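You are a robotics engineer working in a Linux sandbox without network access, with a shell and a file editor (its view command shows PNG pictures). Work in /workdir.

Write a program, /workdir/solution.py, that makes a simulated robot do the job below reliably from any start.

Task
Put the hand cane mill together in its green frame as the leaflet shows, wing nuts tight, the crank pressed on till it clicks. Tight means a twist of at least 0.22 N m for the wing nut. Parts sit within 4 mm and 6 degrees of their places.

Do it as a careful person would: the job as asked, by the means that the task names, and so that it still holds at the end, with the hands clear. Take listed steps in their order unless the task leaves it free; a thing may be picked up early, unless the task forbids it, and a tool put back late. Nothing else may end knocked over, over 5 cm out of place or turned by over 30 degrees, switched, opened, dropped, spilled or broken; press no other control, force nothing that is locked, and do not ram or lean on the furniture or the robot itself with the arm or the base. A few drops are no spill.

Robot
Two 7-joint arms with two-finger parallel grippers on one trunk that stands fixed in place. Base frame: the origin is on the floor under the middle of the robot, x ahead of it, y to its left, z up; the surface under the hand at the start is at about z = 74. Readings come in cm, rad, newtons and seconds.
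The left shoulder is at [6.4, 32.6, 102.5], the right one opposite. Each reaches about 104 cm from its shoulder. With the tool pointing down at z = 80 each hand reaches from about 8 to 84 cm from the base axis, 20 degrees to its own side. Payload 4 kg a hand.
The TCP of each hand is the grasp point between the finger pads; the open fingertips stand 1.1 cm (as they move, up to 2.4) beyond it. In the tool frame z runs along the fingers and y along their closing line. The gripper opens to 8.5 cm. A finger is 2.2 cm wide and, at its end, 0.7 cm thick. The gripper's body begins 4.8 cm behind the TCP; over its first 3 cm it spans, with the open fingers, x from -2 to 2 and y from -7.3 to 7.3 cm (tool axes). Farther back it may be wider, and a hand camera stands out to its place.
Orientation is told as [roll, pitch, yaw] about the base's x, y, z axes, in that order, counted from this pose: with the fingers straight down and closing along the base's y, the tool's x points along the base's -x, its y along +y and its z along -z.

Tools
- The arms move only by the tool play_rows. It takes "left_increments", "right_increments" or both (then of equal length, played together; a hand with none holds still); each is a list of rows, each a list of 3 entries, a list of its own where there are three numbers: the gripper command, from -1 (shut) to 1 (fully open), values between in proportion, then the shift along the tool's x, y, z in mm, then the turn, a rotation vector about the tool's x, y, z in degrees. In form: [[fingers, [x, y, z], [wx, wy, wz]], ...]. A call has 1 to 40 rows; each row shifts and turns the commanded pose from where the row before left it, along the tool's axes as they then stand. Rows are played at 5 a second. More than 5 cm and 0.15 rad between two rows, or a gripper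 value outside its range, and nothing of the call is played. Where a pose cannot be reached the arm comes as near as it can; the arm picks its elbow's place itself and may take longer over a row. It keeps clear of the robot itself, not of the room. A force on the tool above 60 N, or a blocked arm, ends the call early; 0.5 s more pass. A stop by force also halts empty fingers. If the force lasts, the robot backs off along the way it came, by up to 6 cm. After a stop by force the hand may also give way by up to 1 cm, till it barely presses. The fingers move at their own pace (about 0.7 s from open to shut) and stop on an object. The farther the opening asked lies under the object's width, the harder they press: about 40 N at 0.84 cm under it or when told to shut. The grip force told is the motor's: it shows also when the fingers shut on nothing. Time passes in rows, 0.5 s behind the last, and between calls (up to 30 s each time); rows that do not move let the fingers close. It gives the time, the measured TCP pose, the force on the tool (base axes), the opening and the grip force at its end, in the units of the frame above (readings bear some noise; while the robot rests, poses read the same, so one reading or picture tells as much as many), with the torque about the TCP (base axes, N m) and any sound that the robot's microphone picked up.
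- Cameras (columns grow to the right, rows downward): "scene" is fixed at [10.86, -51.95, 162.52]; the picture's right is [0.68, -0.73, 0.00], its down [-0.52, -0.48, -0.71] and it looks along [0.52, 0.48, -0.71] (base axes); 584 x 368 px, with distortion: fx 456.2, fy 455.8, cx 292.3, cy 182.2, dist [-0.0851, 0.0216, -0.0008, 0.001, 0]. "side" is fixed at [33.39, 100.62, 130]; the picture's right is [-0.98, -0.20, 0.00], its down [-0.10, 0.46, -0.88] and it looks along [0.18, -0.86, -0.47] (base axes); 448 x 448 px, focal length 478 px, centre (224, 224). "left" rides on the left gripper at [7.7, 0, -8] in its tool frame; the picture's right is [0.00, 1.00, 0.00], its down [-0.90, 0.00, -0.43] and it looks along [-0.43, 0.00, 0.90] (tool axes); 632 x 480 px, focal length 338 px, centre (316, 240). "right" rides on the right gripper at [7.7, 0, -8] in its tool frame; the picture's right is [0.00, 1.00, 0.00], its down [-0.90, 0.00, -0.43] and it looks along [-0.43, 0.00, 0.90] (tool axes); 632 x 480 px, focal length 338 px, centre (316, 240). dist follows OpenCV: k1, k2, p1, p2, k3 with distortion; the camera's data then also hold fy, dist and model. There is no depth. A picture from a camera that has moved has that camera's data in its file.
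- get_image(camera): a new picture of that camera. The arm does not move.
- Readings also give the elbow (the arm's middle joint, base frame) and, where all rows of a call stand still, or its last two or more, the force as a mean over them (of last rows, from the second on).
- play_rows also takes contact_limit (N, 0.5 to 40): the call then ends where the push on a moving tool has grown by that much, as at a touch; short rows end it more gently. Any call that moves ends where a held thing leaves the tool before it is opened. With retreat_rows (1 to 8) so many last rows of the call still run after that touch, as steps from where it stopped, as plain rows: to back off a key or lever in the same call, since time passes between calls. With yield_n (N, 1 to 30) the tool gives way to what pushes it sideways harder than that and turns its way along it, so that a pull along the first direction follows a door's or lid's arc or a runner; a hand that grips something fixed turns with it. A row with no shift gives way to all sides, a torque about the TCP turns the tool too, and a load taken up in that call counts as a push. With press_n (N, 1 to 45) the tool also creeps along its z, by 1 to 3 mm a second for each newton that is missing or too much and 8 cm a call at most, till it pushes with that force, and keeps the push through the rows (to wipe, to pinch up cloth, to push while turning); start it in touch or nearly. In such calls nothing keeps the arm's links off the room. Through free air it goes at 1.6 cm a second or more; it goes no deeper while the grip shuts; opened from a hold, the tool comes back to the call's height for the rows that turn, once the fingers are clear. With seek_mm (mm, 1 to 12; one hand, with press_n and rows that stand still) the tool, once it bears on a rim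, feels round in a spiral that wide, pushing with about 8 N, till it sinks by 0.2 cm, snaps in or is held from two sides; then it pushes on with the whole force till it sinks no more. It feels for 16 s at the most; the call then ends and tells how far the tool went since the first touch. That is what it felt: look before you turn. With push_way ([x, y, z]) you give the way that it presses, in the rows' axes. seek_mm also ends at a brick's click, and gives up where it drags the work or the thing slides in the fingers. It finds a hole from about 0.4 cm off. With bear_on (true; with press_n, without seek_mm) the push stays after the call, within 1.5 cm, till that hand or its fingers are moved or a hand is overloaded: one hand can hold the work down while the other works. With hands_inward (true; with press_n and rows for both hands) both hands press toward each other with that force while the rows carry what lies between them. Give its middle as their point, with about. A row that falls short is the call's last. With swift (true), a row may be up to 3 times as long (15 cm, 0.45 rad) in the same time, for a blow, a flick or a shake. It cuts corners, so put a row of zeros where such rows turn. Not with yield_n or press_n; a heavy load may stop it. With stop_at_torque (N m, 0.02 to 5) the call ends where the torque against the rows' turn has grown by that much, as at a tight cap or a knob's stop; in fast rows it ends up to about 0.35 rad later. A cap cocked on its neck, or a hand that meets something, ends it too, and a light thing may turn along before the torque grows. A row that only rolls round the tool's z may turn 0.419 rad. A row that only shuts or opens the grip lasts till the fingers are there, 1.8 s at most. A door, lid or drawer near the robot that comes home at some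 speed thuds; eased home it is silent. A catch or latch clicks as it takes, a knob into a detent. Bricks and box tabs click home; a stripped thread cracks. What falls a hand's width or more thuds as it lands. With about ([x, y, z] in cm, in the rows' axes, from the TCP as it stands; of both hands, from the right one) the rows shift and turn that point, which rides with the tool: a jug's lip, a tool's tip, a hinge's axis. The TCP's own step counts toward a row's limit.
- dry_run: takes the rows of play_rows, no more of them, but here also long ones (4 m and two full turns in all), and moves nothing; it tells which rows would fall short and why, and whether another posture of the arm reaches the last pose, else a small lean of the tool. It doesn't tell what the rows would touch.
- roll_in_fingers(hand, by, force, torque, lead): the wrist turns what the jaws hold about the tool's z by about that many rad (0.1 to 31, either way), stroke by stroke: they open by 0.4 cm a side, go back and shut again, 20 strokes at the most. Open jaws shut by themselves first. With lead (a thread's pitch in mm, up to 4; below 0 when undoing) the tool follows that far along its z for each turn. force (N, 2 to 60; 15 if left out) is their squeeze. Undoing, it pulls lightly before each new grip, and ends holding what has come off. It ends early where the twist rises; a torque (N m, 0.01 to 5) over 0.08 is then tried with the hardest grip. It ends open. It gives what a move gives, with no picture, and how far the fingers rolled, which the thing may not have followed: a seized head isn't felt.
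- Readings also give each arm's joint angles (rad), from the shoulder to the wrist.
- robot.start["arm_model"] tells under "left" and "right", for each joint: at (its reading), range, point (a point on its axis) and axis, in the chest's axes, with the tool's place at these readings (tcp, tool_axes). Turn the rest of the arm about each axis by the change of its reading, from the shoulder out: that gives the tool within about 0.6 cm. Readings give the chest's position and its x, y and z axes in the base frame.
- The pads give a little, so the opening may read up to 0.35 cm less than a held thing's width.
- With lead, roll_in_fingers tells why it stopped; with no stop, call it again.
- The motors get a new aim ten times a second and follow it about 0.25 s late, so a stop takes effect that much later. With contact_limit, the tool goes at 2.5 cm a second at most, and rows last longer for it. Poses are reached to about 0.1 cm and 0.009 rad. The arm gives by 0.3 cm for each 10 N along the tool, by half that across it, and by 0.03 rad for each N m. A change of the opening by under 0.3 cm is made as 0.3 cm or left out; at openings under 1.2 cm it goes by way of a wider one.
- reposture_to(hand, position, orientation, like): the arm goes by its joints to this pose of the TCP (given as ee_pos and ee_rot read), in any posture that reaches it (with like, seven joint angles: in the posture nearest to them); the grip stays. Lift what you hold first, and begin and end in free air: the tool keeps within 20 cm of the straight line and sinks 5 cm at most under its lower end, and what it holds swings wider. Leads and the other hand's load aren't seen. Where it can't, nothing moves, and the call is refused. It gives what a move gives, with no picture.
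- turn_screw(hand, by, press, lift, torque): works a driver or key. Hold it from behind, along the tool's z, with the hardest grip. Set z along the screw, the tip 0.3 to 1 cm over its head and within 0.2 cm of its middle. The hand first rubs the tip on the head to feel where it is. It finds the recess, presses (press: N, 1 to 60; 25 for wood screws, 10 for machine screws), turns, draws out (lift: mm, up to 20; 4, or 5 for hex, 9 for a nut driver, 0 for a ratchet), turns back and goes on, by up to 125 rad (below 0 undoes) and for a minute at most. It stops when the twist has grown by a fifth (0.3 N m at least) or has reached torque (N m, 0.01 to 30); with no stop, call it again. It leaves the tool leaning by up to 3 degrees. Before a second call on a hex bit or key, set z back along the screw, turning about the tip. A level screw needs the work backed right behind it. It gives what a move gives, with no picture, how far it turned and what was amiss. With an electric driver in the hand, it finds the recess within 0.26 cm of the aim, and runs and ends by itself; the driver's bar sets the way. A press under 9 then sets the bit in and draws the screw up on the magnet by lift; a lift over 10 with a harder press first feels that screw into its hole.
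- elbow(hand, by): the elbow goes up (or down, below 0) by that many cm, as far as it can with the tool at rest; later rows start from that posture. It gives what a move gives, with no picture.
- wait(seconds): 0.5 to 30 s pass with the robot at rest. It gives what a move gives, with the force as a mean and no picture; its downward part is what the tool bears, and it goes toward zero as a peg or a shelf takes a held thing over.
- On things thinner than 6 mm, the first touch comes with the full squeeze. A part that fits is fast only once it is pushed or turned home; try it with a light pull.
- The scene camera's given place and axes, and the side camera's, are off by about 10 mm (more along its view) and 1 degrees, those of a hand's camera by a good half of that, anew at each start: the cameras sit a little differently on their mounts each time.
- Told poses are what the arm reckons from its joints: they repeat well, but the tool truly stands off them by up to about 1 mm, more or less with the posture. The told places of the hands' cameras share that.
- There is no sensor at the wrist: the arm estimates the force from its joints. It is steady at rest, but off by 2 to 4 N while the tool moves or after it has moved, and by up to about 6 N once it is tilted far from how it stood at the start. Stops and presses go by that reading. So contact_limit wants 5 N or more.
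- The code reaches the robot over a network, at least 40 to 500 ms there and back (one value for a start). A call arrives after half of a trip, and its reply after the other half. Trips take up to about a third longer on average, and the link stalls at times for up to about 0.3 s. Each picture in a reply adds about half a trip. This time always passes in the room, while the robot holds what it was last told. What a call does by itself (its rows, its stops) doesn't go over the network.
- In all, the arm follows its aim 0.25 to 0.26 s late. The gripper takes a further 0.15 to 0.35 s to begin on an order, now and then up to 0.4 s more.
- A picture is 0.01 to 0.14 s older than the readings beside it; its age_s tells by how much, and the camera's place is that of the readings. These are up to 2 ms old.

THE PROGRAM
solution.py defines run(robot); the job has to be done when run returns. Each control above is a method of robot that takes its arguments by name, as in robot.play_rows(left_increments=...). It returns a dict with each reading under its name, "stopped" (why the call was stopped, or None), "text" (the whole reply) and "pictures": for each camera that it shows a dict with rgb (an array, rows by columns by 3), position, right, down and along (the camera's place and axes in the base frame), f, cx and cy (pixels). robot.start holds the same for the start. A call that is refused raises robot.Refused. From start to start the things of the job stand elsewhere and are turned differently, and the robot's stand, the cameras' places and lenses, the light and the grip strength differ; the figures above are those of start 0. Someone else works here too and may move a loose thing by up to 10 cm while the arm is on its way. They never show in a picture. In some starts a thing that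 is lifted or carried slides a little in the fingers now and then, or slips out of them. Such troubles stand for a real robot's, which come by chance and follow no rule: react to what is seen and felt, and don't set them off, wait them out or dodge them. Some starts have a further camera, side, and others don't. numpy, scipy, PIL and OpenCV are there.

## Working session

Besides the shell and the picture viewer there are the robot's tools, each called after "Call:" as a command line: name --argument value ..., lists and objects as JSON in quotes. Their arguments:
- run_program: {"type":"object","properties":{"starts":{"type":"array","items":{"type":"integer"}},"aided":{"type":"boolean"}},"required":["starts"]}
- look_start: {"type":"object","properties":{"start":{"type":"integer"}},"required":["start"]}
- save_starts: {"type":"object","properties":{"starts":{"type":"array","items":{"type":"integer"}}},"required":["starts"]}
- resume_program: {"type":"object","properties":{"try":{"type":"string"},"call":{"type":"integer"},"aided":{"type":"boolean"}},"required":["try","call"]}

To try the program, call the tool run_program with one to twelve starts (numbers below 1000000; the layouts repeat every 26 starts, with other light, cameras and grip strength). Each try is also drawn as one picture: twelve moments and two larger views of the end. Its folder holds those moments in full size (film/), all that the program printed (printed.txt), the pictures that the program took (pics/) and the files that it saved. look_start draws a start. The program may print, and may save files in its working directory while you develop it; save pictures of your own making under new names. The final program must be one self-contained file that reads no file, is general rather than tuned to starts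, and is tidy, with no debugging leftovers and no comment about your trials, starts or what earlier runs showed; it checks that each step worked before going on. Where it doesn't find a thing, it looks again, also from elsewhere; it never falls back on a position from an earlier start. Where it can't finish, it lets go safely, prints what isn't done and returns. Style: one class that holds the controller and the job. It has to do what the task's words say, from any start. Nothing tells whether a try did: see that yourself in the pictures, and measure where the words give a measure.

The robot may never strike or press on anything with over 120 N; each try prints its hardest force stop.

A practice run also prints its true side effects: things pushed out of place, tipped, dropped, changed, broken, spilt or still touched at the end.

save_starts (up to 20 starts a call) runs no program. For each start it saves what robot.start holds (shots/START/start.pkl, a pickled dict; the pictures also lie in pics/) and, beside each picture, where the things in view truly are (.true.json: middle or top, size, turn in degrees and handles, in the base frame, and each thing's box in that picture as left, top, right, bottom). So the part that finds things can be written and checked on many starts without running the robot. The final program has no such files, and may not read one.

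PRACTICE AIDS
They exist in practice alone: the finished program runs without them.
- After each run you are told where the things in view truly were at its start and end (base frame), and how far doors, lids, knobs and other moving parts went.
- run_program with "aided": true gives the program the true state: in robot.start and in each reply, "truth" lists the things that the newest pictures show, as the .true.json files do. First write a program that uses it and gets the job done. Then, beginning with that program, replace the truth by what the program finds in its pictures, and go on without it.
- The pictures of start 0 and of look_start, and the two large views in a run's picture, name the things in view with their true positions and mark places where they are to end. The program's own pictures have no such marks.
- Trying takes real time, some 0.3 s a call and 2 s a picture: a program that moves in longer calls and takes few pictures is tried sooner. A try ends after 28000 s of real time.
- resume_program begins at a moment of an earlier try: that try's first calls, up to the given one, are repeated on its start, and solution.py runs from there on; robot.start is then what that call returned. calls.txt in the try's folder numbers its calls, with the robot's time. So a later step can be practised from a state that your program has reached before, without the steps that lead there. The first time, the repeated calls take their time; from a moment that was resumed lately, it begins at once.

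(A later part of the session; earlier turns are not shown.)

```bash
cd /workdir && cat src/g_kinds.py src/h_move.py
```

```text
# ---------------------------------------------------------------- the things, their grips and their places

UPRIGHT, HALF_TURN = np.eye(4), turn(Z, 180)
SLACK, RELEASE = 1.2, 0.7


def make_lie(model, rest, period=360, height=None, tilts=(0,)):
    """A way to lie on the table. It looks the same after turning by the period, and may be put down at the tilts."""
    def lowered(T):
        corners = place(T, model.corners)
        middle = (corners.min(0) + corners.max(0)) / 2
        return shift(-middle[0], -middle[1], height or -corners[:, 2].min()) @ T

    return Record(pose=lowered(rest), period=period, tilted=[lowered(turn(X, tilt) @ rest) for tilt in tilts])


def make_kinds():
    """All kinds of things, the large ones first.

    A lie is (rest, period, height, tilts). Twins are the turns that leave a thing as it is. A pinch is
    (a point between the pads, their closing line, their opening, how far the tips pass the point, its cost);
    the hand may stand at any multiple of the swing about that line.
    """
    def kind(name, model, lies, twins=(), pinches=(), count=1, wobble=0.004, swing=15):
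        return Record(name=name, model=model, lies=[make_lie(model, *lie) for lie in lies], twins=[UPRIGHT, *twins],
                      pinches=pinches, count=count, wobble=wobble, swing=swing, grasps=None)

    def roller(name, long):
        return kind(name, roller_model(long), [(UPRIGHT, 360, 3.53, ()), (turn(X, 2.3), 360, None, ())],
                    [turn(Y, angle) for angle in (-30, -15, 15, 30)],
                    [((0, y, 0), X, 4.36, 1.0, 0.3 * abs(y - 0.8)) for y in (-0.7, 0.8, 2.0)])

    def block(name, height, grooves):
        lies = [(UPRIGHT, 180), (turn(X, 90), 360 // grooves), (turn(Y, 90), 360 // grooves), (turn(X, 180), 180)]
        pinches = [((0, 0, height - 0.6), Y, 2.1, depth, cost) for depth, cost in ((0.6, 0), (0.25, 0.3))]
        pinches += [((0, 0, z), axis, width, depth, cost) for z in (height / 2, 0.8)
                    for axis, width, depth, cost in ((Y, 2.1, 0.55, 0.6), (X, 3.0, 0.55, 0.6), (X, 3.0, 0.05, 1.0))]
        flips = [shift(z=height) @ turn(axis, 180) for axis in (X, Y)] * (grooves - 1)
        return kind(name, block_model(height, grooves), lies[:5 - grooves], [HALF_TURN, *flips], pinches, 2)

    kinds = [
        kind("frame", frame_model(), [(UPRIGHT,)]), kind("leaflet", leaflet_model(), [(UPRIGHT,)]),
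        roller("long roller", True), roller("short roller", False), kind("roller rest", rest_model(), [(UPRIGHT, 180)]),
        kind("juice pan", pan_model(), [(UPRIGHT, 180), (turn(X, 90),), (turn(X, 180), 180)], [HALF_TURN],
             [((6.41, 0, 2.0), X, 0.14, 0.9, 0), ((0, 4.11, 2.0), Y, 0.14, 0.9, 0)]),
        kind("pulp strainer", strainer_model(), [(UPRIGHT, 180), (turn(X, 180), 180, None, ())], [HALF_TURN],
             [((5.955, 0, 2.0), X, 0.15, 0.55, 0)]
             + [((x, 4.01, z), Y, 0.84, 0.5, 1.5) for x in (0, 3, -3) for z in (0.8, 1.1)]),
        kind("gear guard", guard_model(), [(UPRIGHT,), (turn(X, 90),), (turn(X, -91),), (turn(Y, 90),), (turn(Y, -90),)], [],
             [((0, 1.35, 9.9), X, 0.42, 1.0, 0.3), ((0, -1.0, 10.0), X, 6.18, 1.0, 0), ((0, -1.0, 7.0), X, 6.18, 0.7, 0.5),
              ((0, -0.06, 10.4), Y, 4.07, 0.8, 1.2)]),
        kind("top bridge", bridge_model(), [(UPRIGHT, 180), (turn(X, 180), 180, None, ())], [HALF_TURN],
             [((0, 0, 1.8), X, 1.04, 0.7, 0), ((0, 0, 0.5), X, 5.38, 0.3, 0.8), ((0, 0, 1.8), Y, 4.24, 0.7, 1.0)]),
        kind("feed chute", chute_model(), [(UPRIGHT,), (turn(X, 180),)], [],
             [((-1.3, 0, 1.2), Y, 5.92, 0.8, 0), ((-1.3, 0, 1.2), Y, 5.92, 0.35, 0.3)]
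             + [pinch for y in (2.855, -2.855) for pinch in (((-1.3, y, 1.3), Y, 0.21, 0.6, 0.8), ((0, y, 1.45), X, 5.66, 0.6, 1.2))]),
        kind("crank", crank_model(), [(UPRIGHT,), (turn(X, 180),)], [],
             [((0, -0.5, 0), X, 2.4, 0.8, 0), ((0, -0.25, 0), X, 2.4, 0.6, 0.2), ((3.2, -2.05, 0), Y, 0.6, 0.7, 1.0), ((8.5, -5, 0), X, 2.34, 0.8, 1.5)]),
        block("tall block", 4.68, 2), block("short block", 3.22, 1),
        kind("wing nut", nut_model(),
             [(turn(X, 101) @ turn(Z, roll),) for roll in (11, -11)]
             + [(UPRIGHT, 180, None, (0, 35, -35)), (turn(X, 180), 180)], [HALF_TURN],
             [((0, 0, 1.7), Y, 0.3, 0.3, 0)] + [((0, 0, 1.5), place(turn(Z, roll), X), 3.4, 0.32, 0.3) for roll in (11, -11)],
             2, 0.01, 5)]
    return {kind.name: kind for kind in kinds}


def make_steps():
    """The leaflet's steps: a part, its seats in the frame, and the way in, as shifts from the seat.

    Drops are heights above the seat from which the part may be left to slide home, or is screwed home.
    """
    def step(name, at, *entry, turns=(UPRIGHT,), drops=(0,)):
        return Record(name=name, seats=[pose(at) @ T for T in turns], entry=np.array(entry, float), drops=drops)

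    sides = (5.6, -5.6)
    return [step("juice pan", (-1.2, 0, 0.9), (0, 0, 17), (0, 0, 1.0)),
            step("pulp strainer", (-1.2, 0, 3.07), (-9, 0, 10), (-7.5, 0, 2.2), (0, 0, 1.4)),
            step("short roller", (0, 0, 8.41), (0, 0, 10), (0, 0, 2.6)),
            *[step("tall block", (0, y, 8.41), (0, 0, 10.5), (0, 0, 8.3)) for y in sides],
            step("long roller", (0, 0, 13.09), (0, 0, 5.5), (0, 0, 2.6)),
            *[step("short block", (0, y, 13.09), (0, 0, 5.8), (0, 0, 3.6), drops=(0, 1.0)) for y in sides],
            step("gear guard", (0, 9.0, 5.02), (0, 4, 4), (0, 0, 2.3)),
            step("top bridge", (0, 0, 16.4), (0, 0, 3.6), (0, 0, 2.4)),
            *[step("wing nut", (*stud, 17.2), (0, 0, 2.5), (0, 0, 1.7), drops=(0.8,)) for stud in STUDS],
            step("feed chute", (-5.73, 0, 9.9), (-3, 0, 4), (0, 0, 1.9)),
            step("crank", (0, -7.9, 13.09), (0, -5, 0), (0, -1.9, 0), turns=[turn(Y, angle) for angle in range(0, 360, 15)])]


def grasps_of(kind):
    """All ways to hold a kind of thing: the tool in the thing's axes, the opening and a cost."""
    if kind.grasps is None:
        found = {}
        for (at, axis, width, depth, cost), angle, flip in itertools.product(kind.pinches, range(0, 360, kind.swing), (0, 180)):
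            aim = pose(at, np.c_[np.cross(axis, -Z), axis, -Z]) @ turn(Y, angle) @ turn(Z, flip)
            for less in np.arange(0, max(depth, 0.1), 0.2):
                tool = aim @ shift(z=depth - less - fingertip(width))
                if all(gap(hand_model(round(width + more, 2)).whole, tool @ shift(z=-back), kind.model, UPRIGHT, 0.2) > least
                       for more, back, least in ((0.1, 0, 0.02), (SLACK, 0, 0.1), (SLACK, 1.5, 0.1), (SLACK, 3, 0.1))):
                    found.update({tuple((twin @ tool).round(2).ravel() + 0.0):
                                  Record(tool=twin @ tool, width=width, give=0.5, cost=cost + less) for twin in kind.twins})
                    break
        kind.grasps = list(found.values())
    return kind.grasps


def rough_grasps(thing, level):
    """Ways to pinch a thing across its middle from every side, as it lies. It may turn as the fingers shut."""
    model, grasps = thing.kind.model, []
    points = place(thing.pose, model.probes)
    middle = points.mean(0)
    lowest = max(level + 0.12, points[:, 2].min() + 0.12, middle[2] - 0.8)
    for heading, aside in itertools.product(range(0, 180, 15), (0, 0.7, -0.7)):
        axes = pose(middle) @ turn(Z, heading) @ shift(x=aside)
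        x, y, _ = place(inv(axes), points).T
        span = y[np.abs(x) < 1.5]
        width = round(float(np.ptp(span)), 1)
        for lean, flip in itertools.product(range(-50, 51, 10), (0, 180)) if width + SLACK < FULL_OPEN else ():
            aim = axes @ shift(y=span.min() + width / 2) @ DOWN @ turn(Y, lean) @ turn(Z, flip)
            tool = aim @ shift(z=0.4 - fingertip(width))
            tool = inv(thing.pose) @ moved(tool, (lowest - place(tool, hand_model(width).fingers.corners)[:, 2].min()) * Z)
            if gap(hand_model(round(width + SLACK, 1)).whole, tool, model, UPRIGHT, 0.2) > 0.1:
                from_below = 12 * max(tool[2, 2] - 0.3, 0)
                cost = 0.03 * abs(lean) + 0.5 * width + 3 * abs(aside) + from_below
                grasps.append(Record(tool=tool, width=width, give=width, cost=cost))
    return grasps


def cheapest_chain(costs, ends):
    """The cheapest way to hand a thing on from stop 0 to one of the ends.

    costs[stop, hold] is what a hold costs at a stop. Returns its cost and its legs as (from, hold, to).
    """
    arrive, layers = np.r_[0, np.full(len(costs) - 1, np.inf)], []
    for _ in range(4):
        taking = arrive[:, None] + costs
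        putting = taking.min(0) + costs + 2.5
        arrive = putting.min(1)
        layers.append((taking.argmin(0), putting.argmin(1), arrive))
    total, depth, stop = min((layer[2][end], depth, end) for depth, layer in enumerate(layers) for end in ends)
    legs = []
    for sources, holds, _ in layers[depth::-1]:
        legs.insert(0, (sources[holds[stop]], holds[stop], stop))
        stop = legs[0][0]
    return total, legs


def usual_way_up(kind, T):
    """Of the poses that look like T, the one that is most like a lie."""
    for _ in range(6):
        T = max((T @ twin for twin in kind.twins), key=lambda T: max(lie.pose[2, :3] @ T[2, :3] for lie in kind.lies))
    return T


def lies_like(thing):
    """The lies that are like the thing's present one."""
    likeness = [max(lie.pose[2, :3] @ (thing.pose @ twin)[2, :3] for twin in thing.kind.twins) for lie in thing.kind.lies]
    return [lie for lie, alike in zip(thing.kind.lies, likeness) if alike > max(likeness) - 0.1]


# ---------------------------------------------------------------- the robot at work

LIFT = np.array([(0, 0, 2.0)])
PERCHES = (0, 1.2, 3.2, 17.2)   # heights of the table, the base plate, the strainer and the bridge
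SURE = 0.45
PATIENCE, HOPELESS = 12, 25
PITCH, NUT_OPENING, TIGHT = 0.1, 4.4, 0.5
EMPTY, SKIM = 0.08, 0.06


class MillAssembler:
    """Controls the robot and does the job. A step that goes wrong raises a RuntimeError and is tried again."""

    def __init__(self, robot):
        self.robot = robot
        chest = pose(robot.start["chest position"], np.transpose(robot.start["chest axes"]))
        self.arms = [make_arm(name, robot.start["arm_model"][name], chest) for name in ("left", "right")]
        self.kinds = make_kinds()
        self.things, self.frame, self.level = [], None, 74.0
        self.clicked, self.stop, self.setbacks, self.aim = False, None, [], None
        self.take_readings(robot.start)

    # ------------------------------------------------------------ moving

    def call(self, name, **arguments):
        reply = getattr(self.robot, name)(**arguments)
        self.take_readings(reply)
        return reply

    def take_readings(self, reply):
        for arm in self.arms:
            if arm.name + "_ee_pos" in reply:
                rot = Rotation.from_euler("xyz", reply[arm.name + "_ee_rot"]).as_matrix()
                self.set_tool(arm, pose(reply[arm.name + "_ee_pos"], rot) @ DOWN)
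                arm.width, arm.torque = reply[arm.name + "_gripper_width"], np.array(reply[arm.name + "_wrist_torque"])
                arm.joints = np.array(reply[arm.name + "_joint angles"])
                arm.wound = -arm.side * np.degrees(arm.joints[6])
        self.clicked |= any(sound in str(reply.get("heard")) for sound in ("click", "snap"))

    @staticmethod
    def set_tool(arm, T):
        arm.at = T
        if arm.held:
            arm.held.pose = T @ inv(arm.grip.tool)

    def play(self, arm, poses, **options):
        """Takes the tool through the poses; tells whether nothing stopped it."""
        rows = rows_for(arm.at, poses, arm.opening)
        for first in range(0, len(rows), 40):
            reply = self.call("play_rows", **{arm.name + "_increments": rows[first:first + 40]}, **options)
            if reply["stopped"]:
                self.stop = reply["stopped"].split(";")[0]
                return False
            if "out of reach" in reply["text"] and unlike(arm.at, poses[:first + 40][-1]) > 0.3:
                raise RuntimeError("the arm is at the end of its reach")
        return True

    def glide(self, arm, *poses):
        """Moves straight from pose to pose, through free air."""
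        if not self.play(arm, through([arm.at, *poses])):
            raise RuntimeError(self.stop)

    def feel(self, arm, *poses, force=7, pace=0.5):
        """Moves straight from pose to pose till it touches; tells whether it touched nothing."""
        return self.play(arm, through([arm.at, *poses], pace), contact_limit=force)

    def press(self, arm, poses, way, force):
        """Takes the tool through the poses while it pushes one way with a force."""
        return self.play(arm, poses, press_n=force, push_way=(way @ arm.at[:3, :3]).tolist())

    def set_fingers(self, arm, opening):
        if opening != arm.opening:
            arm.opening = opening
            self.play(arm, [arm.at])

    def others(self, *things):
        return [other for other in self.things if all(other is not thing for thing in things)]

    def room(self, T, width, held=None, grip=None, apart_from=None, enough=1.5):
        """How far a hand at T, and what it holds, stay from the table and from the other things."""
        bodies = [(hand_model(round(width, 1)).whole, T)] + ([(held.kind.model, T @ inv(grip))] if held else [])
        for model, at in bodies:
            enough = min(enough, place(at, model.corners)[:, 2].min() - self.level)
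            for thing in self.others(held, apart_from):
                enough = gap(model, at, thing.kind.model, thing.pose, enough) if enough > 0 else enough
        return enough

    def freedom(self, thing, T, enough):
        """How far a thing at the pose T stays from all others; below zero it would cut into one."""
        return min(gap(thing.kind.model, T, other.kind.model, other.pose, enough) for other in self.others(thing))

    def room_for(self, arm, T):
        if arm.held:
            return self.room(T, arm.grip.width, arm.held, arm.grip.tool)
        return self.room(T, arm.opening)

    def routes(self, arm, target):
        """Clear ways to the target within the arm's reach, the short ones first."""
        ends = [(T, self.room_for(arm, T)) for T in (arm.at, target)]

        def clear(T):
            needed = min(1.4, *(0.7 * room - 0.05 + 0.12 * max(np.dot(apart(T, end), (1, 0.1)) - 3, 0) for end, room in ends))
            return self.room_for(arm, T) >= needed

        def leaving(T, back, height):
            stations = [T] + [backed(arm, T, back)] * bool(back)
            rise = height - stations[-1][2, 3]
            return stations + [drawn_in(arm, moved(stations[-1], rise * Z))] * int(rise > 1)

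        top = max(arm.at[2, 3], target[2, 3])
        for back, height in itertools.product((0, 8), (0, *top + np.array([0, 3, 6, 10, 15, 20, 26]))):
            first, last = (leaving(T, back, height) for T, _ in ends)
            ways = [sweep(first[-1], last[-1], winding) for winding in (0, 1, -1)]
            for way in sorted(ways, key=lambda way: (unwinds(arm, first[-1:] + way), len(way)))[:2]:
                path = through(first) + way + through(last[::-1])
                if not reaches(arm, path[len(path) > 1:]).all() or not all(clear(T) for T in path[::4] + path):
                    break
                yield path

    def follow_route(self, arm, target):
        """Goes to the target by a route that the arm's joints allow; tells whether there was one."""
        for path in itertools.islice(self.routes(arm, target), 4):
            rows = rows_for(arm.at, path[::-(len(path) // 30 + 1)][::-1], arm.opening)
            if "short" not in self.robot.dry_run(**{arm.name + "_increments": rows})["text"]:
                if not self.play(arm, path):
                    raise RuntimeError(self.stop)
                return True
        return False

    def reposture(self, arm, T):
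        self.call("reposture_to", hand=arm.name, position=T[:3, 3].tolist(), like=posture_for(arm, T).tolist(),
                  orientation=Rotation.from_matrix((T @ DOWN)[:3, :3]).as_euler("xyz").tolist())

    def travel(self, arm, target):
        """Takes the hand to the target, with the other one out of the way."""
        for other in self.arms:
            if other is not arm and not other.parked:
                self.park(other)
                if not other.parked:
                    raise RuntimeError("the other hand can't get out of the way")
        twisted = arm.joints[1] < 0 and abs(arm.joints[0]) > 1.5
        arm.parked = False
        if twisted or not self.follow_route(arm, target):
            self.park(arm)
            arm.parked = False
            if not self.follow_route(arm, target):
                raise RuntimeError("there is no clear way for the hand")

    def park(self, arm):
        """Takes the hand up and to its side, by way of other poses if need be, and the arm into its usual posture."""
        T = moved(leaning(15, -20 * arm.side, 0), (56, -52 * arm.side, self.level + 28))
        above = np.r_[np.clip(arm.at[0, 3], 48, 70), arm.at[1, 3], self.level + 30]
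        plumb = leaning(0, azimuth(arm.at[:3, 1]) + 90, 0)[:3, :3]
        ways = [pose(T[:3, 3] + 6 * Z, arm.at[:3, :3]), pose(above, plumb), pose(T[:3, 3] + 12 * arm.side * Y + 6 * Z, plumb)]
        while not self.follow_route(arm, T) and ways:
            self.follow_route(arm, drawn_in(arm, ways.pop(0)))
        if arm.at[2, 3] > self.level + 26 and np.abs(arm.joints - posture_for(arm, T)).max() > 1.2:
            with contextlib.suppress(self.robot.Refused):
                self.reposture(arm, T)
        arm.parked = apart(arm.at, T)[0] < 20
```

```bash
cd /workdir && cat src/i_sight.py src/j_plan.py
```

```text
    # ------------------------------------------------------------ seeing

    def look(self, arm):
        picture = self.call("get_image", camera=arm.name)["pictures"][arm.name]
        axes = Rotation.from_matrix(np.transpose([picture["right"], picture["down"], picture["along"]]))
        self.set_tool(arm, pose(picture["position"], axes.as_matrix()) @ inv(MOUNT))
        return make_view(picture["rgb"], picture["f"], (picture["cx"], picture["cy"]), tool=arm.at,
                         camera=arm.at @ arm.mount, fingers=hand_model(round(max(arm.width, 0), 1)).fingers)

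    def look_from(self, arm, T):
        self.travel(arm, T)
        return self.look(arm)

    def blockers(self, view, thing):
        """What may hide a thing in a picture."""
        back = inv(view.camera)
        return [(view.fingers, back @ view.tool, 0.1)] + [(other.kind.model, back @ other.pose, 0.03) for other in self.others(thing)]

    def cover(self, view, things):
        """The pixels that show the fingers or any of the things."""
        back = inv(view.camera)
        masks = [silhouette(view, view.fingers, back @ view.tool)]
        return grown(np.max(masks + [silhouette(view, thing.kind.model, back @ thing.pose) for thing in things], axis=0), 3) > 0

    def unexplained(self, view, thing):
        """The picture without the edges that other things account for, and without dense texture."""
        known = np.zeros_like(view.edges)
        for model, T, _ in self.blockers(view, thing)[1:]:
            seen = visible(model, inv(T)[:3, 3])
            seen = seen[in_picture(view, place(T, model.points[seen]))]
            a, b = (pixels_of(view, place(T, model.points[seen] + half * model.steps[seen])) for half in (-0.5, 0.5))
            for start, end, (du, dv) in zip(a.round().astype(int).tolist(), b.round().astype(int).tolist(), unit(b - a)):
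                cv2.line(known, start, end, (dv * dv - du * du, -2 * du * dv), 5)
        strength = np.linalg.norm(view.edges, axis=2)
        texture = cv2.medianBlur(np.uint8((1000 * strength).clip(0, 255)), 21) / 1000
        new = ((known * view.edges).sum(2) <= 0.7 * strength) & (strength > 2 * texture)
        return Record(**{**vars(view), "edges": view.edges * new[..., None]})

    def refit(self, thing, T, views, axes, sigmas, reaches):
        """The pose near T that suits the pictures best, and the share of the edges that they bear out.

        The sigmas tell how far the thing may be shifted along the axes and turned about them.
        """
        sights = [(view, inv(view.camera) @ axes, self.blockers(view, thing)) for view in views]
        base = inv(axes) @ T
        x, lengths = fit_edges(lambda x: [(view, thing.kind.model, seen @ twist(x) @ base, blockers)
                                          for view, seen, blockers in sights], sigmas, reaches)
        matched, length = lengths.sum(1)
        return Record(pose=axes @ twist(x) @ base, lengths=lengths, matched=matched, support=matched / (length + 60))

    def best_match(self, thing, views, area, lies, known=(), count=4):
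        """The best of the known poses and of those that a search of the table turns up.

        It has to show edges of its own. Of the lies that suit one place, the one that explains more edges is preferred.
        """
        kind, bare = thing.kind, [self.unexplained(view, thing) for view in views]
        under = "roller rest" if "roller" in kind.name else None
        covers = [self.cover(view, [other for other in self.others(thing) if other.kind.name != under]) for view in views]
        found = [T for lie in lies for T in search(bare, covers, kind.model, [lie], area, self.level, count)]
        matches = [Record(pose=thing.pose, support=0, matched=0)]
        for T, pictures in [(T, views) for T in known] + [(T, bare) for T in found]:
            middle = place(T, kind.model.middle)
            seeing = [k for k, view in enumerate(views) if in_picture(view, place(inv(view.camera), middle), -10)]
            if seeing:
                nearest = min(np.linalg.norm(views[k].camera[:3, 3] - middle) for k in seeing)
                sigmas = [1, 1, 0.3 if self.near_seat(thing, T) else 0.03, kind.wobble, kind.wobble, 0.2]
                reaches = (7, 4) if nearest > max(26, 7 * kind.model.radius) else (14, 7, 4)
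                near = self.refit(thing, T, [pictures[k] for k in seeing], pose(middle), sigmas, reaches)
                match, own = (self.refit(thing, near.pose, [source[k] for k in seeing], pose(middle), sigmas, (3,))
                              for source in (views, bare))
                if own.support > 0.25 and own.matched > 1.5 * views[0].focal * kind.model.radius / nearest:
                    matches.append(match)
        best = max(matches, key=lambda match: match.support)
        rivals = [match for match in matches if apart(*(T @ pose(kind.model.middle) for T in (match.pose, best.pose)))[0] < 2]
        return max(rivals, key=lambda match: match.support ** 3 * match.matched)

    def tumbled_match(self, thing, views, area):
        """The best pose of a thing that may lie anyhow, also on other things or against them."""
        def height_of(T):
            return place(T, model.corners)[:, 2].min() - self.level

        model, bare = thing.kind.model, [self.unexplained(view, thing) for view in views]
        covers = [self.cover(view, [other for other in self.things if other.kind.name == "leaflet"]) for view in views]
        lies = [make_lie(model, turn(Y, -np.degrees(np.arccos(up[2]))) @ turn(Z, -azimuth(up))) for up in sphere(80)]
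        matches = [self.refit(thing, T, bare, pose(place(T, model.middle)), [1, 1, 1, 0.2, 0.2, 0.2], (10, 7, 4, 3))
                   for height in PERCHES for T in search(bare, covers, model, lies, area, self.level + height, 8)]
        matches = [match for match in matches
                   if match.support > 0.35 and abs(min(self.freedom(thing, match.pose, 1), height_of(match.pose))) < 0.35]
        if not matches:
            return Record(pose=thing.pose, support=0)
        T = usual_way_up(thing.kind, max(matches, key=lambda match: match.support).pose)
        T = moved(T, -height_of(T) * Z) if height_of(T) < 0.25 else T
        return self.refit(thing, T, views, pose(place(T, model.middle)), [0.2, 0.2, 0.01] + [0.02] * 3, (4, 3))

    @staticmethod
    def near_seat(thing, T):
        return any(apart(T, seat)[0] < 3 for seat in thing.seats)

    def calibrate(self, arm, views):
        """Finds the camera's true place on the hand, from pictures of the frame and of the finger pads."""
        pads, start = pads_model(), self.frame.pose

        def scene(x):
            back = inv(MOUNT @ twist(x[:6]))
            entries = [(view, self.frame.kind.model, back @ inv(view.tool) @ start @ twist(x[6:]), [(view.fingers, back, 0.15)])
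                       for view in views]
            return entries + [(view, pads, back, []) for view in views[:3] * with_pads]

        x = np.r_[untwist(inv(MOUNT) @ arm.mount), np.zeros(6)]
        for with_pads, reaches in ((False, (24, 16, 12, 8, 5)), (True, (12, 8, 5, 3))):
            x, lengths = fit_edges(scene, [0.7] * 3 + [0.012] * 3 + [1, 1, 0.5, 0.001, 0.001, 0.05], reaches, x)
        if lengths[0].sum() < SURE * lengths[1].sum():
            raise RuntimeError("the frame isn't seen well")
        arm.mount, self.frame.pose = MOUNT @ twist(x[:6]), start @ twist(x[6:])
        for view in views:
            view.camera = view.tool @ arm.mount

    def find_frame(self, aside):
        """Finds the frame and calibrates both cameras on it; returns pictures of the whole table."""
        def overhead(arm, x, y):
            return looking(leaning(25, 0, 0), (x - aside, aside - y * arm.side, self.level), 38)

        for arm in self.arms:
            self.reposture(arm, overhead(arm, 46 + aside, 38))
            arm.parked = True
        self.frame = Record(kind=self.kinds["frame"], pose=shift(x=100), fitted=True, seats=[])
        views, places = [], []
        for arm in self.arms:
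            own = [self.look(arm)] + [self.look_from(arm, overhead(arm, x, y)) for x, y in ((76, 40), (76, 12), (50, 8))]
            if not places:
                area = TABLE if aside else square((65, 0), 22)
                self.frame.pose = self.best_match(self.frame, own[2:], area, self.frame.kind.lies).pose
                self.things = [self.frame]
            middle = place(self.frame.pose, 9 * Z)
            for lean, toward, roll in ((55, 20, 0), (25, 30, 90), (25, 10, -90)):
                own.append(self.look_from(arm, looking(leaning(lean, toward * arm.side, roll * arm.side), middle, 29)))
            self.calibrate(arm, own)
            views, places = views + own, places + [self.frame.pose]
        self.frame.pose = between(*places, 0.5)
        self.level = self.frame.pose[2, 3]
        return views

    def survey(self):
        """Finds everything on the table."""
        for aside in (0, 4, -4):
            try:
                views = self.find_frame(aside)
                break
            except (RuntimeError, self.robot.Refused) as trouble:
                self.report(trouble)
                self.stand_clear()
                self.things = []
        else:
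            raise LookupError("the frame can't be found")
        for kind in list(self.kinds.values())[1:]:
            for _ in range(kind.count):
                thing = Record(kind=kind, pose=shift(x=100), fitted=False, source=None, seats=[])
                lies = kind.lies[:2 if kind.name == "wing nut" else 1]
                match = self.best_match(thing, views, TABLE, lies, count=8)
                thing.pose, thing.seen = match.pose, match.support > SURE
                self.things.append(thing)
        for a, b in itertools.combinations(self.things, 2):
            if a.kind is not b.kind and a.kind.name.split()[-1] == b.kind.name.split()[-1]:
                self.tell_apart((a, b), views)
        for thing in self.things:
            if thing.kind.pinches and not thing.seen:
                try:
                    self.find_again(thing)
                except (LookupError, RuntimeError) as trouble:
                    self.report(trouble)

    def match_near(self, thing, views):
        """The best pose of a thing near its known place."""
        known = [thing.pose, *thing.seats * self.near_seat(thing, thing.pose)]
        return self.best_match(thing, views, square(place(thing.pose, thing.kind.model.middle), 2.5), lies_like(thing), known, 3)

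    def tell_apart(self, pair, views):
        """Exchanges two things that look alike if the pictures bear that out better."""
        outcomes, poses = [], [thing.pose for thing in pair]
        for order in (poses, poses[::-1]):
            pair[0].pose, pair[1].pose = order
            outcomes.append([self.match_near(thing, views) for thing in pair])
        for thing, match in zip(pair, max(outcomes, key=lambda matches: sum(match.support for match in matches))):
            thing.pose, thing.seen = match.pose, match.support > SURE

    def check_place(self, thing, view):
        """Looks for a thing near its known place; tells whether the picture bears it out."""
        match = self.match_near(thing, [view])
        if match.support > SURE:
            thing.pose = min((match.pose @ twin for twin in thing.kind.twins), key=lambda T: apart(T, thing.pose)[1])
        return match.support > SURE

    def viewpoints(self, arm, spot):
        """Clear poses within reach from which the camera sees a spot of the table from different sides."""
        bearing = azimuth(spot - arm.shoulder)
        for roll in (0, 70, -70):
            poses = (looking(leaning(lean, bearing, roll), spot, distance) for lean in (25, 40, 55) for distance in (29, 35))
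            yield from itertools.islice((T for T in poses if reaches(arm, [T])[0] and self.room(T, FULL_OPEN, enough=4) >= 4), 1)

    def find_again(self, thing):
        """Searches for a thing that isn't where it was: first round that place, then all over the table."""
        middle = thing.kind.model.middle
        known = [T for T in (thing.pose, thing.source, *thing.seats) if T is not None]
        last = place(thing.pose, middle)
        seat = [place(T, middle) for T in thing.seats[:1] if np.linalg.norm((place(T, middle) - last)[:2]) < 10]
        grid = sorted(box((38, 61, 84), (-50, -25, 0, 25, 50), (self.level,)), key=lambda spot: np.linalg.norm(spot - last))
        for spot in [last, *seat, *grid, last]:
            arm, views = self.arms[int(spot[1] < 0)], []
            for T in self.viewpoints(arm, spot):
                self.travel(arm, T)
                self.set_fingers(arm, FULL_OPEN)
                views.append(self.look(arm))
            if len(views) > 1:
                near = [T for T in known if np.linalg.norm(place(T, middle) - spot) < 8]
                match = self.best_match(thing, views, square(spot, 26), thing.kind.lies, near, 6)
                if match.support < 0.6:
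                    tumbled = self.tumbled_match(thing, views, square(spot, 15))
                    match = tumbled if tumbled.support > max(match.support, SURE) + 0.05 else match
                if match.support > SURE:
                    thing.pose, thing.seen = match.pose, True
                    return
        raise LookupError(f"the {thing.kind.name} can't be found")

    def confirm(self, thing, T, view, axes, doubt, sigmas, guesses):
        """A thing's pose in a picture: close to T, unless a looser fit or one from the guesses is clearly better."""
        best = steady = self.refit(thing, T, [view], axes, doubt * np.repeat((1, 0.13), 3), (8, 5, 3) if doubt > 0.03 else (4, 3))
        for guess in [T, *guesses]:
            match = self.refit(thing, guess, [view], axes, sigmas, (14, 7, 4, 3))
            if gain(match, steady) > 0.14 and match.support > best.support:
                best = match
            if guess is T and best.support > 0.62:
                break
        return best

    def check_grip(self, arm, view):
        """Measures how the held thing sits in the fingers."""
        thing, grip, axes = arm.held, arm.grip, view.tool @ shift(z=1.5)
        slides = [-0.4 * Z, -0.9 * Z, 0.6 * axes[:3, 0], -0.6 * axes[:3, 0]]
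        guesses = [moved(thing.pose, by) for by in slides] + [
            moved(axes @ turn(Y, angle) @ inv(axes) @ thing.pose, -down * Z) for angle in (-12, 12, -25, 25) for down in (0, 0.5)]
        plumb = axes @ turn(Y, np.degrees(np.arctan2(-axes[2, 0], -axes[2, 2])))
        match = self.confirm(thing, thing.pose, view, plumb, grip.doubt, [0.15, 0.06, 0.4, 0.02, 0.07, 0.03], guesses)
        if match.support < (0.25 if thing.kind.name == "wing nut" else 0.35):
            raise RuntimeError(f"the {thing.kind.name} isn't seen in the fingers")
        thing.pose, grip.tool, grip.doubt = match.pose, inv(match.pose) @ view.tool, 0.015
        if unlike(grip.tool, grip.planned.tool) > 0.7:
            grip.planned = Record(tool=grip.tool, width=grip.width, give=0.5, cost=0)

    def drift(self, view, near):
        """How far the frame stands off its known pose in this picture, most exactly near a point."""
        match = self.refit(self.frame, self.frame.pose, [view], pose(near), [0.12] * 3 + [0.003] * 3, (7, 4, 3))
        return match.pose @ inv(self.frame.pose)

    # ------------------------------------------------------------ planning

    def drawbacks(self, thing, spots):
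        """How much the things round each spot of the table would hinder a hand that takes a thing there."""
        columns = (spots[:, None] + np.outer((0.3, 3, 6), Z)).reshape(-1, 3)
        free = np.min([distance(other.kind.model, place(inv(other.pose), columns)).reshape(-1, 3).min(1)
                       for other in self.others(thing)], axis=0) - thing.kind.model.radius
        return 4 * (7 - free).clip(0) + 40 * (1.5 - free).clip(0, 1)

    def free_spots(self, thing):
        """Free places on the table to put a thing down: near where it is, and where one hand or both work well."""
        grid = box(np.arange(38, 82, 3), np.arange(-51, 52, 3), (self.level,))
        drawbacks = self.drawbacks(thing, grid)
        wishes = [thing.pose[:2, 3], (46, -14), (46, 14), (58, -32), (58, 32)]
        return grid[list({np.argmin(np.linalg.norm(grid[:, :2] - wish, axis=1) + drawbacks) for wish in wishes})]

    def way_up(self, thing):
        """Shifts that take a thing up from where it lies, and out from under what stands close by."""
        def room(aside):
            return min(self.freedom(thing, moved(thing.pose, aside + up * Z), 0.7) for up in (0.6, 2, 4, 6)) - 0.15 * aside.any()

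        if room(0 * X) > self.freedom(thing, thing.pose, 0.7) - 0.1:
            return LIFT
        aside = max([0 * X] + [1.5 * place(turn(Z, heading), X) for heading in range(0, 360, 45)], key=room)
        return aside + np.outer((2, 0.6), Z) if aside.any() else LIFT

    def stops_for(self, thing, step):
        """Where a thing is now, its seats, and places to put it down for a new grip."""
        def stop(rest, entry=LIFT, cost=0, seat=False, left_at=None):
            T = rest if left_at is None else left_at
            return Record(rest=rest, pose=T, path=[moved(rest if seat else T, by) for by in entry] + [T], cost=cost, seat=seat)

        frame, kind = self.frame.pose, thing.kind
        entry = step.entry @ frame[:3, :3].T
        way = unit(entry[-1])
        seats = [stop(T, entry, drop, True, moved(T, drop * way))
                 for seat in step.seats for twin in kind.twins for T in [frame @ seat @ twin] for drop in step.drops]
        rests = [stop(T @ lie.pose, cost=0.01 * apart(T, thing.pose)[0] + 0.2 * bool(k), left_at=T @ tilted)
                 for spot in self.free_spots(thing) for k, lie in enumerate(kind.lies) for tilted in lie.tilted
                 for T in (pose(spot) @ turn(Z, yaw) for yaw in range(0, lie.period, 30))]
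        if thing.source is not None:
            rests.append(stop(thing.source, cost=0.5))
        here, off = stop(thing.pose, self.way_up(thing)), (usual_way_up(kind, thing.pose) - seats[0].rest)[:3, 3]
        if np.linalg.norm(np.cross(off, way)) < 1 and -0.5 < off @ way < entry[-1] @ way:
            here = stop(thing.pose, entry - (off @ way) * way, seat=True)
        return [here] + seats + rests, range(1, len(seats) + 1)

    def ill_luck(self, arm, tools):
        """A cost for tool poses like those at which this step has gone wrong before."""
        return sum(3 * (np.linalg.norm((tools - failed)[..., :3, :] * (4, 4, 4, 1), axis=(-2, -1)) < 1.5)
                   for other, failed in self.setbacks if other is arm)

    def hold_costs(self, stops, grasps, step):
        """What each grasp by each arm costs at each stop, judged by reach and by the room above the table."""
        grips, widths = np.array([grasp.tool for grasp in grasps]), np.array([grasp.width for grasp in grasps])
        tools, hovers = (np.array([stop.path[k] for stop in stops])[:, None] @ grips for k in (-1, 0))
        lean = np.degrees(np.arccos(-tools[..., 2, 2].clip(-1, 1)))
        possible = lean < 70
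        for width in set(widths):
            corners = hand_model(round(width, 1)).whole.corners
            corners = corners[ConvexHull(corners).vertices]
            rows = tools[:, widths == width, 2]
            possible[:, widths == width] &= (rows[..., :3] @ corners.T).min(-1) + rows[..., 3] > self.level + 0.08
        seated, awkward = [stop.seat for stop in stops], 0.012 * lean
        if step.name == "wing nut":
            possible[seated] &= (grips[:, 2, 2] < -0.999) & (widths < 1)
        if step.name == "crank":    # the wrist bears a sideways push best when the hand points a little forward
            awkward[seated] += 12 * np.abs(tools[seated, :, 0, 2] - 0.3)
        costs = np.full((len(stops), 2, len(grasps)), np.inf)
        for k, arm in enumerate(self.arms):
            costs[:, k][possible] = np.maximum(*(postures(arm, T[possible])[1].min(1) for T in (tools, hovers)))
            costs[:, k] += self.ill_luck(arm, tools)
        costs += (awkward + np.add.outer([stop.cost for stop in stops], [0.5 * grasp.cost for grasp in grasps]))[:, None]
        return costs.reshape(len(stops), -1)

    def crowding(self, thing, stop, arm, grasp):
        """The cost of what stands in the hand's way at a stop."""
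        tool = stop.pose @ grasp.tool
        opening = grasp.width + (RELEASE if stop.seat else SLACK)
        way_in = through([T @ grasp.tool for T in stop.path], 1.5) + [stop.path[0] @ grasp.tool]
        way_out = [tool] + [backed(arm, tool, back) for back in (2, 4, 6.5, 9)]
        if not reaches(arm, way_in + way_out).all():
            return np.inf
        room = 1.0
        for T, width in [(T, opening) for T in way_out] + [(T, grasp.width) for T in way_in]:
            room = self.room(T, width, apart_from=thing, enough=room) if room > 0.05 else room
        if room <= 0.05:
            return np.inf
        hidden = self.hidden(thing, stop.pose, (tool @ MOUNT)[:3, 3])
        return 0.25 * (1 - room) / (room + 0.1) + 5 * hidden ** 3

    def hidden(self, thing, T, eye):
        """The share of a thing's edges at the pose T that other things hide from the eye."""
        model = thing.kind.model
        points = place(T, model.points[visible(model, place(inv(T), eye))[::3]])
        return np.any([hides(other.kind.model, place(inv(other.pose), points), place(inv(other.pose), eye))
                       for other in self.others(thing)], axis=0).mean()

    def plan(self, thing, step):
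        """The next leg of a thing's way to its seat, if there is one: the arm, its grasp and both ends."""
        stops, ends = self.stops_for(thing, step)
        holder = self.holder()
        grasps = grasps_of(thing.kind) + ([holder.grip.planned] if holder else [])
        holds = list(itertools.product(self.arms, grasps))
        costs = self.hold_costs(stops, grasps, step)
        checked = np.zeros(costs.shape, bool)
        if holder:
            costs[0], checked[0] = [0 if arm is holder and grasp is holder.grip.planned else np.inf for arm, grasp in holds], True
        while True:
            total, legs = cheapest_chain(costs, ends)
            if total > HOPELESS:
                return None
            unchecked = [(stop, hold) for start, hold, end in legs for stop in (start, end) if not checked[stop, hold]]
            if not unchecked:
                arm, grasp = holds[legs[0][1]]
                return Record(arm=arm, grasp=grasp, start=stops[0], stop=stops[legs[0][2]], cost=total, legs=len(legs))
            for stop, hold in sorted(set(unchecked)):
                costs[stop, hold] += self.crowding(thing, stops[stop], *holds[hold])
                checked[stop, hold] = True
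                if costs[stop, hold] == np.inf:
                    break

    def plan_rough(self, thing, step):
        """Any grip that takes a thing up from where it lies, if there is one."""
        here, grasps = self.stops_for(thing, step)[0][0], grasps_of(thing.kind) + rough_grasps(thing, self.level)
        here.seat = False
        holds = list(itertools.product(self.arms, grasps))
        costs = self.hold_costs([here], grasps, step)[0]
        least, best = HOPELESS, None
        for cost, (arm, grasp) in sorted(zip(costs, holds), key=lambda entry: entry[0]):
            if cost < least and (cost := cost + self.crowding(thing, here, arm, grasp)) < least:
                least, best = cost, Record(arm=arm, grasp=grasp, start=here)
        return best
```

```bash
cd /workdir && cat src/k_skills.py src/l_job.py src/z_run.py
```

```text
    # ------------------------------------------------------------ handling

    def take(self, thing, leg):
        """Grips a thing, looking at it on the way; tells whether it lay as planned."""
        arm, grasp, planned = leg.arm, leg.grasp, thing.pose
        opening, T = grasp.width + (RELEASE if leg.start.seat else SLACK), planned @ grasp.tool
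        arm.opening = min(arm.opening, max(opening, 1.3))
        for back in (9, 4):
            if back == 9:
                self.travel(arm, backed(arm, T, back))
            elif not self.feel(arm, backed(arm, T, back)):
                raise RuntimeError(f"something is in the way to the {thing.kind.name}")
            arm.opening = max(opening, 1.3)
            thing.seen = self.check_place(thing, self.look(arm))
            T = level_change(planned, thing.pose, thing.kind.model.middle) @ planned @ grasp.tool
            if not thing.seen or unlike(planned @ grasp.tool, T) > 1.2:
                return False
        if not self.feel(arm, backed(arm, T, 3.5), T @ shift(z=-0.6)) or (
                not self.feel(arm, T, pace=0.2) and apart(arm.at, T)[0] > 0.3):
            self.glide(arm, backed(arm, T, 4))
            raise RuntimeError(f"the fingers struck the {thing.kind.name}")
        if place(T, hand_model(grasp.width).fingers.corners)[:, 2].min() < self.level + 0.35:
            self.feel(arm, moved(T, -1.2 * Z), force=5, pace=0.12)
            T = moved(T, ((arm.at - T)[2, 3] + SKIM) * Z)
            self.glide(arm, T)
        if grasp.width > 1.5:
            self.set_fingers(arm, grasp.width - 0.25)
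        self.set_fingers(arm, 0)
        if not max(grasp.width - grasp.give, EMPTY) < arm.width < grasp.width + 0.3:
            self.let_go(arm, opening)
            raise RuntimeError(f"the fingers missed the {thing.kind.name}")
        thing.source, arm.held, self.clicked = None if leg.start.seat else thing.pose, thing, False
        arm.grip = Record(tool=inv(thing.pose) @ T, width=grasp.width, planned=grasp, doubt=0.06)
        return True

    def lift(self, arm, stop):
        """Takes the held thing up from where it lay."""
        if not self.feel(arm, *(moved(arm.at, (T - stop.pose)[:3, 3]) for T in stop.path[-2::-1]), force=25):
            self.let_go(arm, arm.grip.width + RELEASE)
            raise RuntimeError("the part doesn't come up")

    def pluck(self, thing, step):
        """Takes up a thing that none of its proper grips can take, by any other grip, or else a part that is in its way."""
        def room(other):
            return gap(thing.kind.model, thing.pose, other.kind.model, other.pose, 5)

        neighbours = [other for other in self.others(thing) if other.kind.pinches and not other.fitted and room(other) < 5]
        for part in [thing, *sorted(neighbours, key=room)]:
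            if not part.seen:
                self.find_again(part)
            leg = self.plan_rough(part, step)
            if leg:
                self.aim = leg.arm, part.pose @ leg.grasp.tool
                if self.take(part, leg):
                    self.lift(leg.arm, leg.start)
                return
        thing.seen = False
        raise RuntimeError(f"no grip takes the {thing.kind.name}")

    def let_go(self, arm, opening):
        arm.held = None
        self.set_fingers(arm, max(opening, 1.3))
        self.glide(arm, backed(arm, arm.at, 4))

    def put_down(self, arm, stop):
        self.travel(arm, stop.path[0] @ arm.grip.tool)
        self.check_grip(arm, self.look(arm))
        T = stop.pose @ arm.grip.tool
        if not self.feel(arm, moved(T, 0.5 * Z)):
            self.glide(arm, moved(T, LIFT[0]))
            raise RuntimeError(f"something lies under the {arm.held.kind.name}")
        self.feel(arm, moved(T, -0.05 * Z), force=5, pace=0.15)
        arm.held.pose = stop.rest
        self.let_go(arm, arm.grip.width + SLACK)

    def set_aside(self, arm):
        """Puts down what the hand holds by feel alone, and as nearly upright as it knows."""
        thing = arm.held
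        spot = min(self.free_spots(thing), key=lambda spot: np.linalg.norm(spot - (52, -28 * arm.side, self.level)))
        tools = np.array([moved(leaning(lean, toward, roll), spot + 4 * Z)
                          for lean in (0, 25, 50) for toward in range(0, 360, 30) for roll in (0, 180)])
        hovers = moved(tools, 2 * thing.kind.model.radius * Z)
        costs = (np.maximum(*(postures(arm, T)[1].min(1) for T in (tools, hovers))) + self.ill_luck(arm, tools)
                 + 3 * tools[:, 2, 2] - thing.kind.model.radius * (tools @ inv(arm.grip.tool))[:, 2, 2])
        best = min(range(len(tools)), key=lambda k: costs[k] + 20 * (self.room(tools[k], FULL_OPEN, apart_from=thing) < 0.5))
        self.aim = arm, tools[best]
        self.travel(arm, hovers[best])
        self.feel(arm, moved(tools[best], -2 * Z), force=6)
        self.let_go(arm, FULL_OPEN)
        thing.seen = False

    def sight(self, arm, stop):
        """Measures the held part and the frame in one picture; returns the stop's path as it is seen from here."""
        view = self.look(arm)
        self.check_grip(arm, view)
        drift = self.drift(view, stop.path[-2][:3, 3])
        return [drift @ T for T in stop.path]

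    def line_up(self, arm, stop):
        """Brings the held part exactly before its seat; returns the rest of its way, for the tool."""
        for tries in range(3):
            path = self.sight(arm, stop)
            miss = unlike(arm.held.pose, path[-2])
            if miss < 0.08 or tries == 2:
                return [T @ arm.grip.tool for T in path[-2:]]
            self.glide(arm, between(arm.at, path[-2] @ arm.grip.tool, 0.6 if tries or miss < 0.15 else 1))

    def insert(self, arm, stop):
        """Brings the held part to its seat, gently."""
        name = arm.held.kind.name
        self.travel(arm, stop.path[0] @ arm.grip.tool)
        path = self.sight(arm, stop)
        if self.crowding(arm.held, stop, arm, arm.grip.planned) == np.inf:
            raise RuntimeError(f"the {name} has slid in the fingers")
        arm.way_out = [path[0] @ arm.grip.tool]
        for T in path[1:-1]:
            if not self.feel(arm, T @ arm.grip.tool, force=8):
                raise RuntimeError(f"the {name} touched something on its way in")
            arm.way_out.insert(0, arm.at)
        way = unit((path[-1] - path[-2])[:3, 3])
        for aside, tolerance in ((0, 0.35), (0, 0.45), (0.13, 0.45), (-0.13, 0.45)):
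            before, home = self.line_up(arm, stop)
            off = aside * unit(np.cross(way, home[:3, 1]))
            if not self.feel(arm, moved(before, off), moved(home, off + 0.1 * way), force=8, pace=0.3):
                arm.grip.doubt = 0.05
            seat = self.sight(arm, stop)[-1]
            if unlike(arm.held.pose, seat) < tolerance:
                return
            self.glide(arm, moved(arm.at, (before - arm.at)[:3, 3] @ way * way))
        raise RuntimeError(f"the {name} doesn't go in")

    def press_on(self, arm, stop):
        """Presses the crank onto its spigot till it clicks."""
        way, straight = unit((stop.path[-1] - stop.path[-2])[:3, 3]), arm.at[:3, :3]
        for force in (28, 35, 42):
            if not self.clicked:
                self.press(arm, [arm.at] * 10, way, force)
        self.press(arm, [arm.at] * 10, way, 2)
        self.glide(arm, pose(arm.at[:3, 3], straight))
        if not self.clicked and self.feel(arm, moved(arm.at, -1.0 * way), force=10, pace=0.1):
            raise RuntimeError("the crank doesn't click")

    def roll(self, arm, degrees, sink=0.0, **options):
        """Turns the hand about its own axis, clockwise from above; tells whether nothing stopped it."""
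        count = int(abs(degrees) / 12.1) + 1
        return self.play(arm, [arm.at @ turn(Z, degrees * k / count) @ shift(z=sink * k / count) for k in range(1, count + 1)], **options)

    def tighten(self, arm, idle):
        """Turns a nut on in small steps; tells whether the twist rose well over its idle reading."""
        twists = [0]
        while arm.width > EMPTY and len(twists) < 10:
            self.roll(arm, 4)
            twists.append(arm.torque[2] - idle)
            if np.mean(twists[-2:]) > TIGHT or arm.width > 0.55 and twists[-1] > 0.6 * TIGHT:
                return True
        return False

    def screw_down(self, arm, stop):
        """Turns a nut down its stud by half turns, holding its wings by their faces, till it is tight."""
        nut, arm.held = arm.held, None
        grip = pose(arm.grip.planned.tool[2, 3] * Z, DOWN[:3, :3])
        idle, tight = [0], False
        for stroke in range(40):
            angle = np.clip(100 - arm.wound, 20, 240)
            if EMPTY < arm.width < 0.8:
                if self.roll(arm, angle, PITCH * angle / 360, stop_at_torque=0.35, **({} if stroke else {"press_n": 4})):
                    idle.append(arm.torque[2])
                else:
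                    tight = self.tighten(arm, np.mean(idle))
            self.set_fingers(arm, NUT_OPENING)
            if arm.wound > 40 and not tight:
                self.roll(arm, -180)
            wings = self.measure_nut(arm, nut, arm.at @ inv(grip), stop.rest)
            if tight and (nut.pose - stop.rest)[2, 3] < 0.3:
                stop.rest = pose(stop.rest[:3, 3], nut.pose[:3, :3])
                return
            if tight:
                raise RuntimeError("the wing nut jams on its stud")
            self.glide(arm, wings @ grip)
            self.set_fingers(arm, 0)
        raise RuntimeError("the wing nut doesn't get tight")

    def measure_nut(self, arm, nut, near, seat):
        """Measures how a nut stands on its stud; returns its pose as it is seen from here."""
        view = self.look(arm)
        drift = self.drift(view, seat[:3, 3])
        stud = place(drift, seat[:3, 3])
        for yaws, ups in (((0,), (0, 0.2, -0.2)), (range(-80, 100, 20), (0, 0.4, -0.4))):
            guesses = (shift(*stud[:2], near[2, 3] + up) @ turn(Z, azimuth(near[:3, 0]) + yaw) for yaw in yaws for up in ups)
            match = max((self.refit(nut, T, [view], T, [0.03, 0.03, 0.2, 0.003, 0.003, 0.1], (8, 5, 3)) for T in guesses),
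                        key=lambda match: match.support)
            if match.support > SURE:
                break
        if match.support < 0.35:
            nut.seen = False
            raise RuntimeError("the wing nut isn't seen on its stud")
        nut.pose = inv(drift) @ match.pose
        return shift(*stud[:2], match.pose[2, 3]) @ turn(Z, azimuth(match.pose[:3, 0]))

    def sits(self, arm, thing, seat):
        """Looks whether a part that was let go lies in its seat; the crank may have swung about its spigot."""
        swings = thing.kind.name == "crank"
        if swings:
            self.call("wait", seconds=4)
        view = self.look(arm)
        middle = place(seat, thing.kind.model.middle)
        drift = self.drift(view, middle)
        if swings:
            seat = inv(drift) @ max((self.refit(thing, drift @ seat @ turn(Y, angle), [view], drift @ seat,
                                                (0.01, 0.01, 0.01, 0.001, 0.2, 0.001), (14, 7, 4))
                                     for angle in range(0, 360, 15)), key=lambda match: match.matched * match.support).pose
        match = self.confirm(thing, drift @ seat, view, pose(middle), 0.05, [0.4] * 3 + [0.06] * 3,
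                             [drift @ moved(seat, up * Z) for up in (0.5, 1, 1.7, 2.5)])
        thing.pose, thing.seen = inv(drift) @ match.pose, match.support > 0.3
        return thing.seen and unlike(thing.pose, seat) < 0.4

    # ------------------------------------------------------------ the job

    def advance(self, thing, step):
        """Takes a part one leg further; tells whether it is in its place now."""
        if not thing.seen:
            self.find_again(thing)
            fast = {"wing nut": False, "crank": self.clicked}.get(step.name, True)
            if fast and min(unlike(thing.pose, seat) for seat in thing.seats) < 0.4 + 0.3 * self.clicked:
                return True
        leg = self.plan(thing, step) if not self.holder() or self.holder().held is thing else None
        if not leg:
            if not self.holder():
                self.pluck(thing, step)
            if self.holder():
                self.set_aside(self.holder())
            return False
        arm = leg.arm
        self.aim = arm, (leg.stop if arm.held else leg.start).pose @ leg.grasp.tool
        if arm.held is not thing:
            if not self.take(thing, leg):
                return False
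            if not (leg.start.seat and step.name == "wing nut"):
                self.lift(arm, leg.start)
                self.check_grip(arm, self.look(arm))
                return False
        elif leg.stop.seat:
            self.insert(arm, leg.stop)
        else:
            self.put_down(arm, leg.stop)
            return False
        if step.name == "wing nut":
            self.screw_down(arm, leg.stop)
        if step.name == "crank":
            self.press_on(arm, leg.stop)
        arm.way_out = []
        self.let_go(arm, max(arm.opening, arm.grip.width + RELEASE))
        if not self.sits(arm, thing, leg.stop.rest):
            raise RuntimeError(f"the {thing.kind.name} doesn't sit right")
        return True

    def holder(self):
        return next((arm for arm in self.arms if arm.held), None)

    def recover(self):
        """Gets the hands out of the frame after something went wrong, and finds out whether one still holds a part."""
        self.call("wait", seconds=1)
        for arm in self.arms:
            way_out, arm.way_out = arm.way_out, []
            if arm.held and arm.width < EMPTY:
                lost, arm.held = arm.held, None
                lost.pose = shift(*place(lost.pose, lost.kind.model.middle)[:2], self.level) @ lost.kind.lies[0].pose
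                lost.seen, way_out = False, way_out or [drawn_in(arm, moved(arm.at, 5 * Z))]
            if way_out:
                self.feel(arm, *way_out, force=20)
        if self.holder():
            try:
                self.check_grip(self.holder(), self.look(self.holder()))
            except RuntimeError:
                self.set_aside(self.holder())

    def fit(self, step):
        """Does one step of the leaflet."""
        loose = [thing for thing in self.things if thing.kind.name == step.name and not thing.fitted]
        thing = min(loose, key=lambda thing: np.linalg.norm((thing.pose - self.frame.pose @ step.seats[0])[:3, 3]))
        thing.seats = [self.frame.pose @ seat @ twin for seat in step.seats for twin in thing.kind.twins]
        if step.name == "wing nut":
            thing.seats += [thing.seats[0] @ turn(Z, yaw) @ shift(z=0.4) for yaw in range(0, 180, 20)]
        troubles, upset, self.setbacks = 0, False, []
        for _ in range(40):
            try:
                if upset:
                    upset = False
                    self.recover()
                if self.advance(thing, step):
                    thing.fitted = True
                    return
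            except (RuntimeError, self.robot.Refused) as trouble:
                self.report(trouble)
                self.setbacks += [self.aim] * bool(self.aim)
                troubles, upset, self.aim = troubles + 1, True, None
                if troubles > PATIENCE:
                    break
        raise LookupError(f"the {step.name} isn't in its place")

    def report(self, trouble):
        print(f"trouble: {trouble}")

    def stand_clear(self):
        """Puts down whatever is still held and takes both hands away."""
        for arm in sorted(self.arms, key=lambda arm: arm.parked):
            try:
                if arm.held:
                    self.recover()
                if arm.held:
                    self.set_aside(arm)
                self.park(arm)
            except (RuntimeError, self.robot.Refused) as trouble:
                self.report(trouble)

    def work(self):
        steps = make_steps()
        try:
            self.survey()
            while steps:
                self.fit(steps[0])
                steps.pop(0)
            print("the mill is put together")
        except (LookupError, RuntimeError, self.robot.Refused) as trouble:
            print(f"{trouble}; not fitted: {', '.join(step.name for step in steps)}")
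        self.stand_clear()


def run(robot):
    MillAssembler(robot).work()
```

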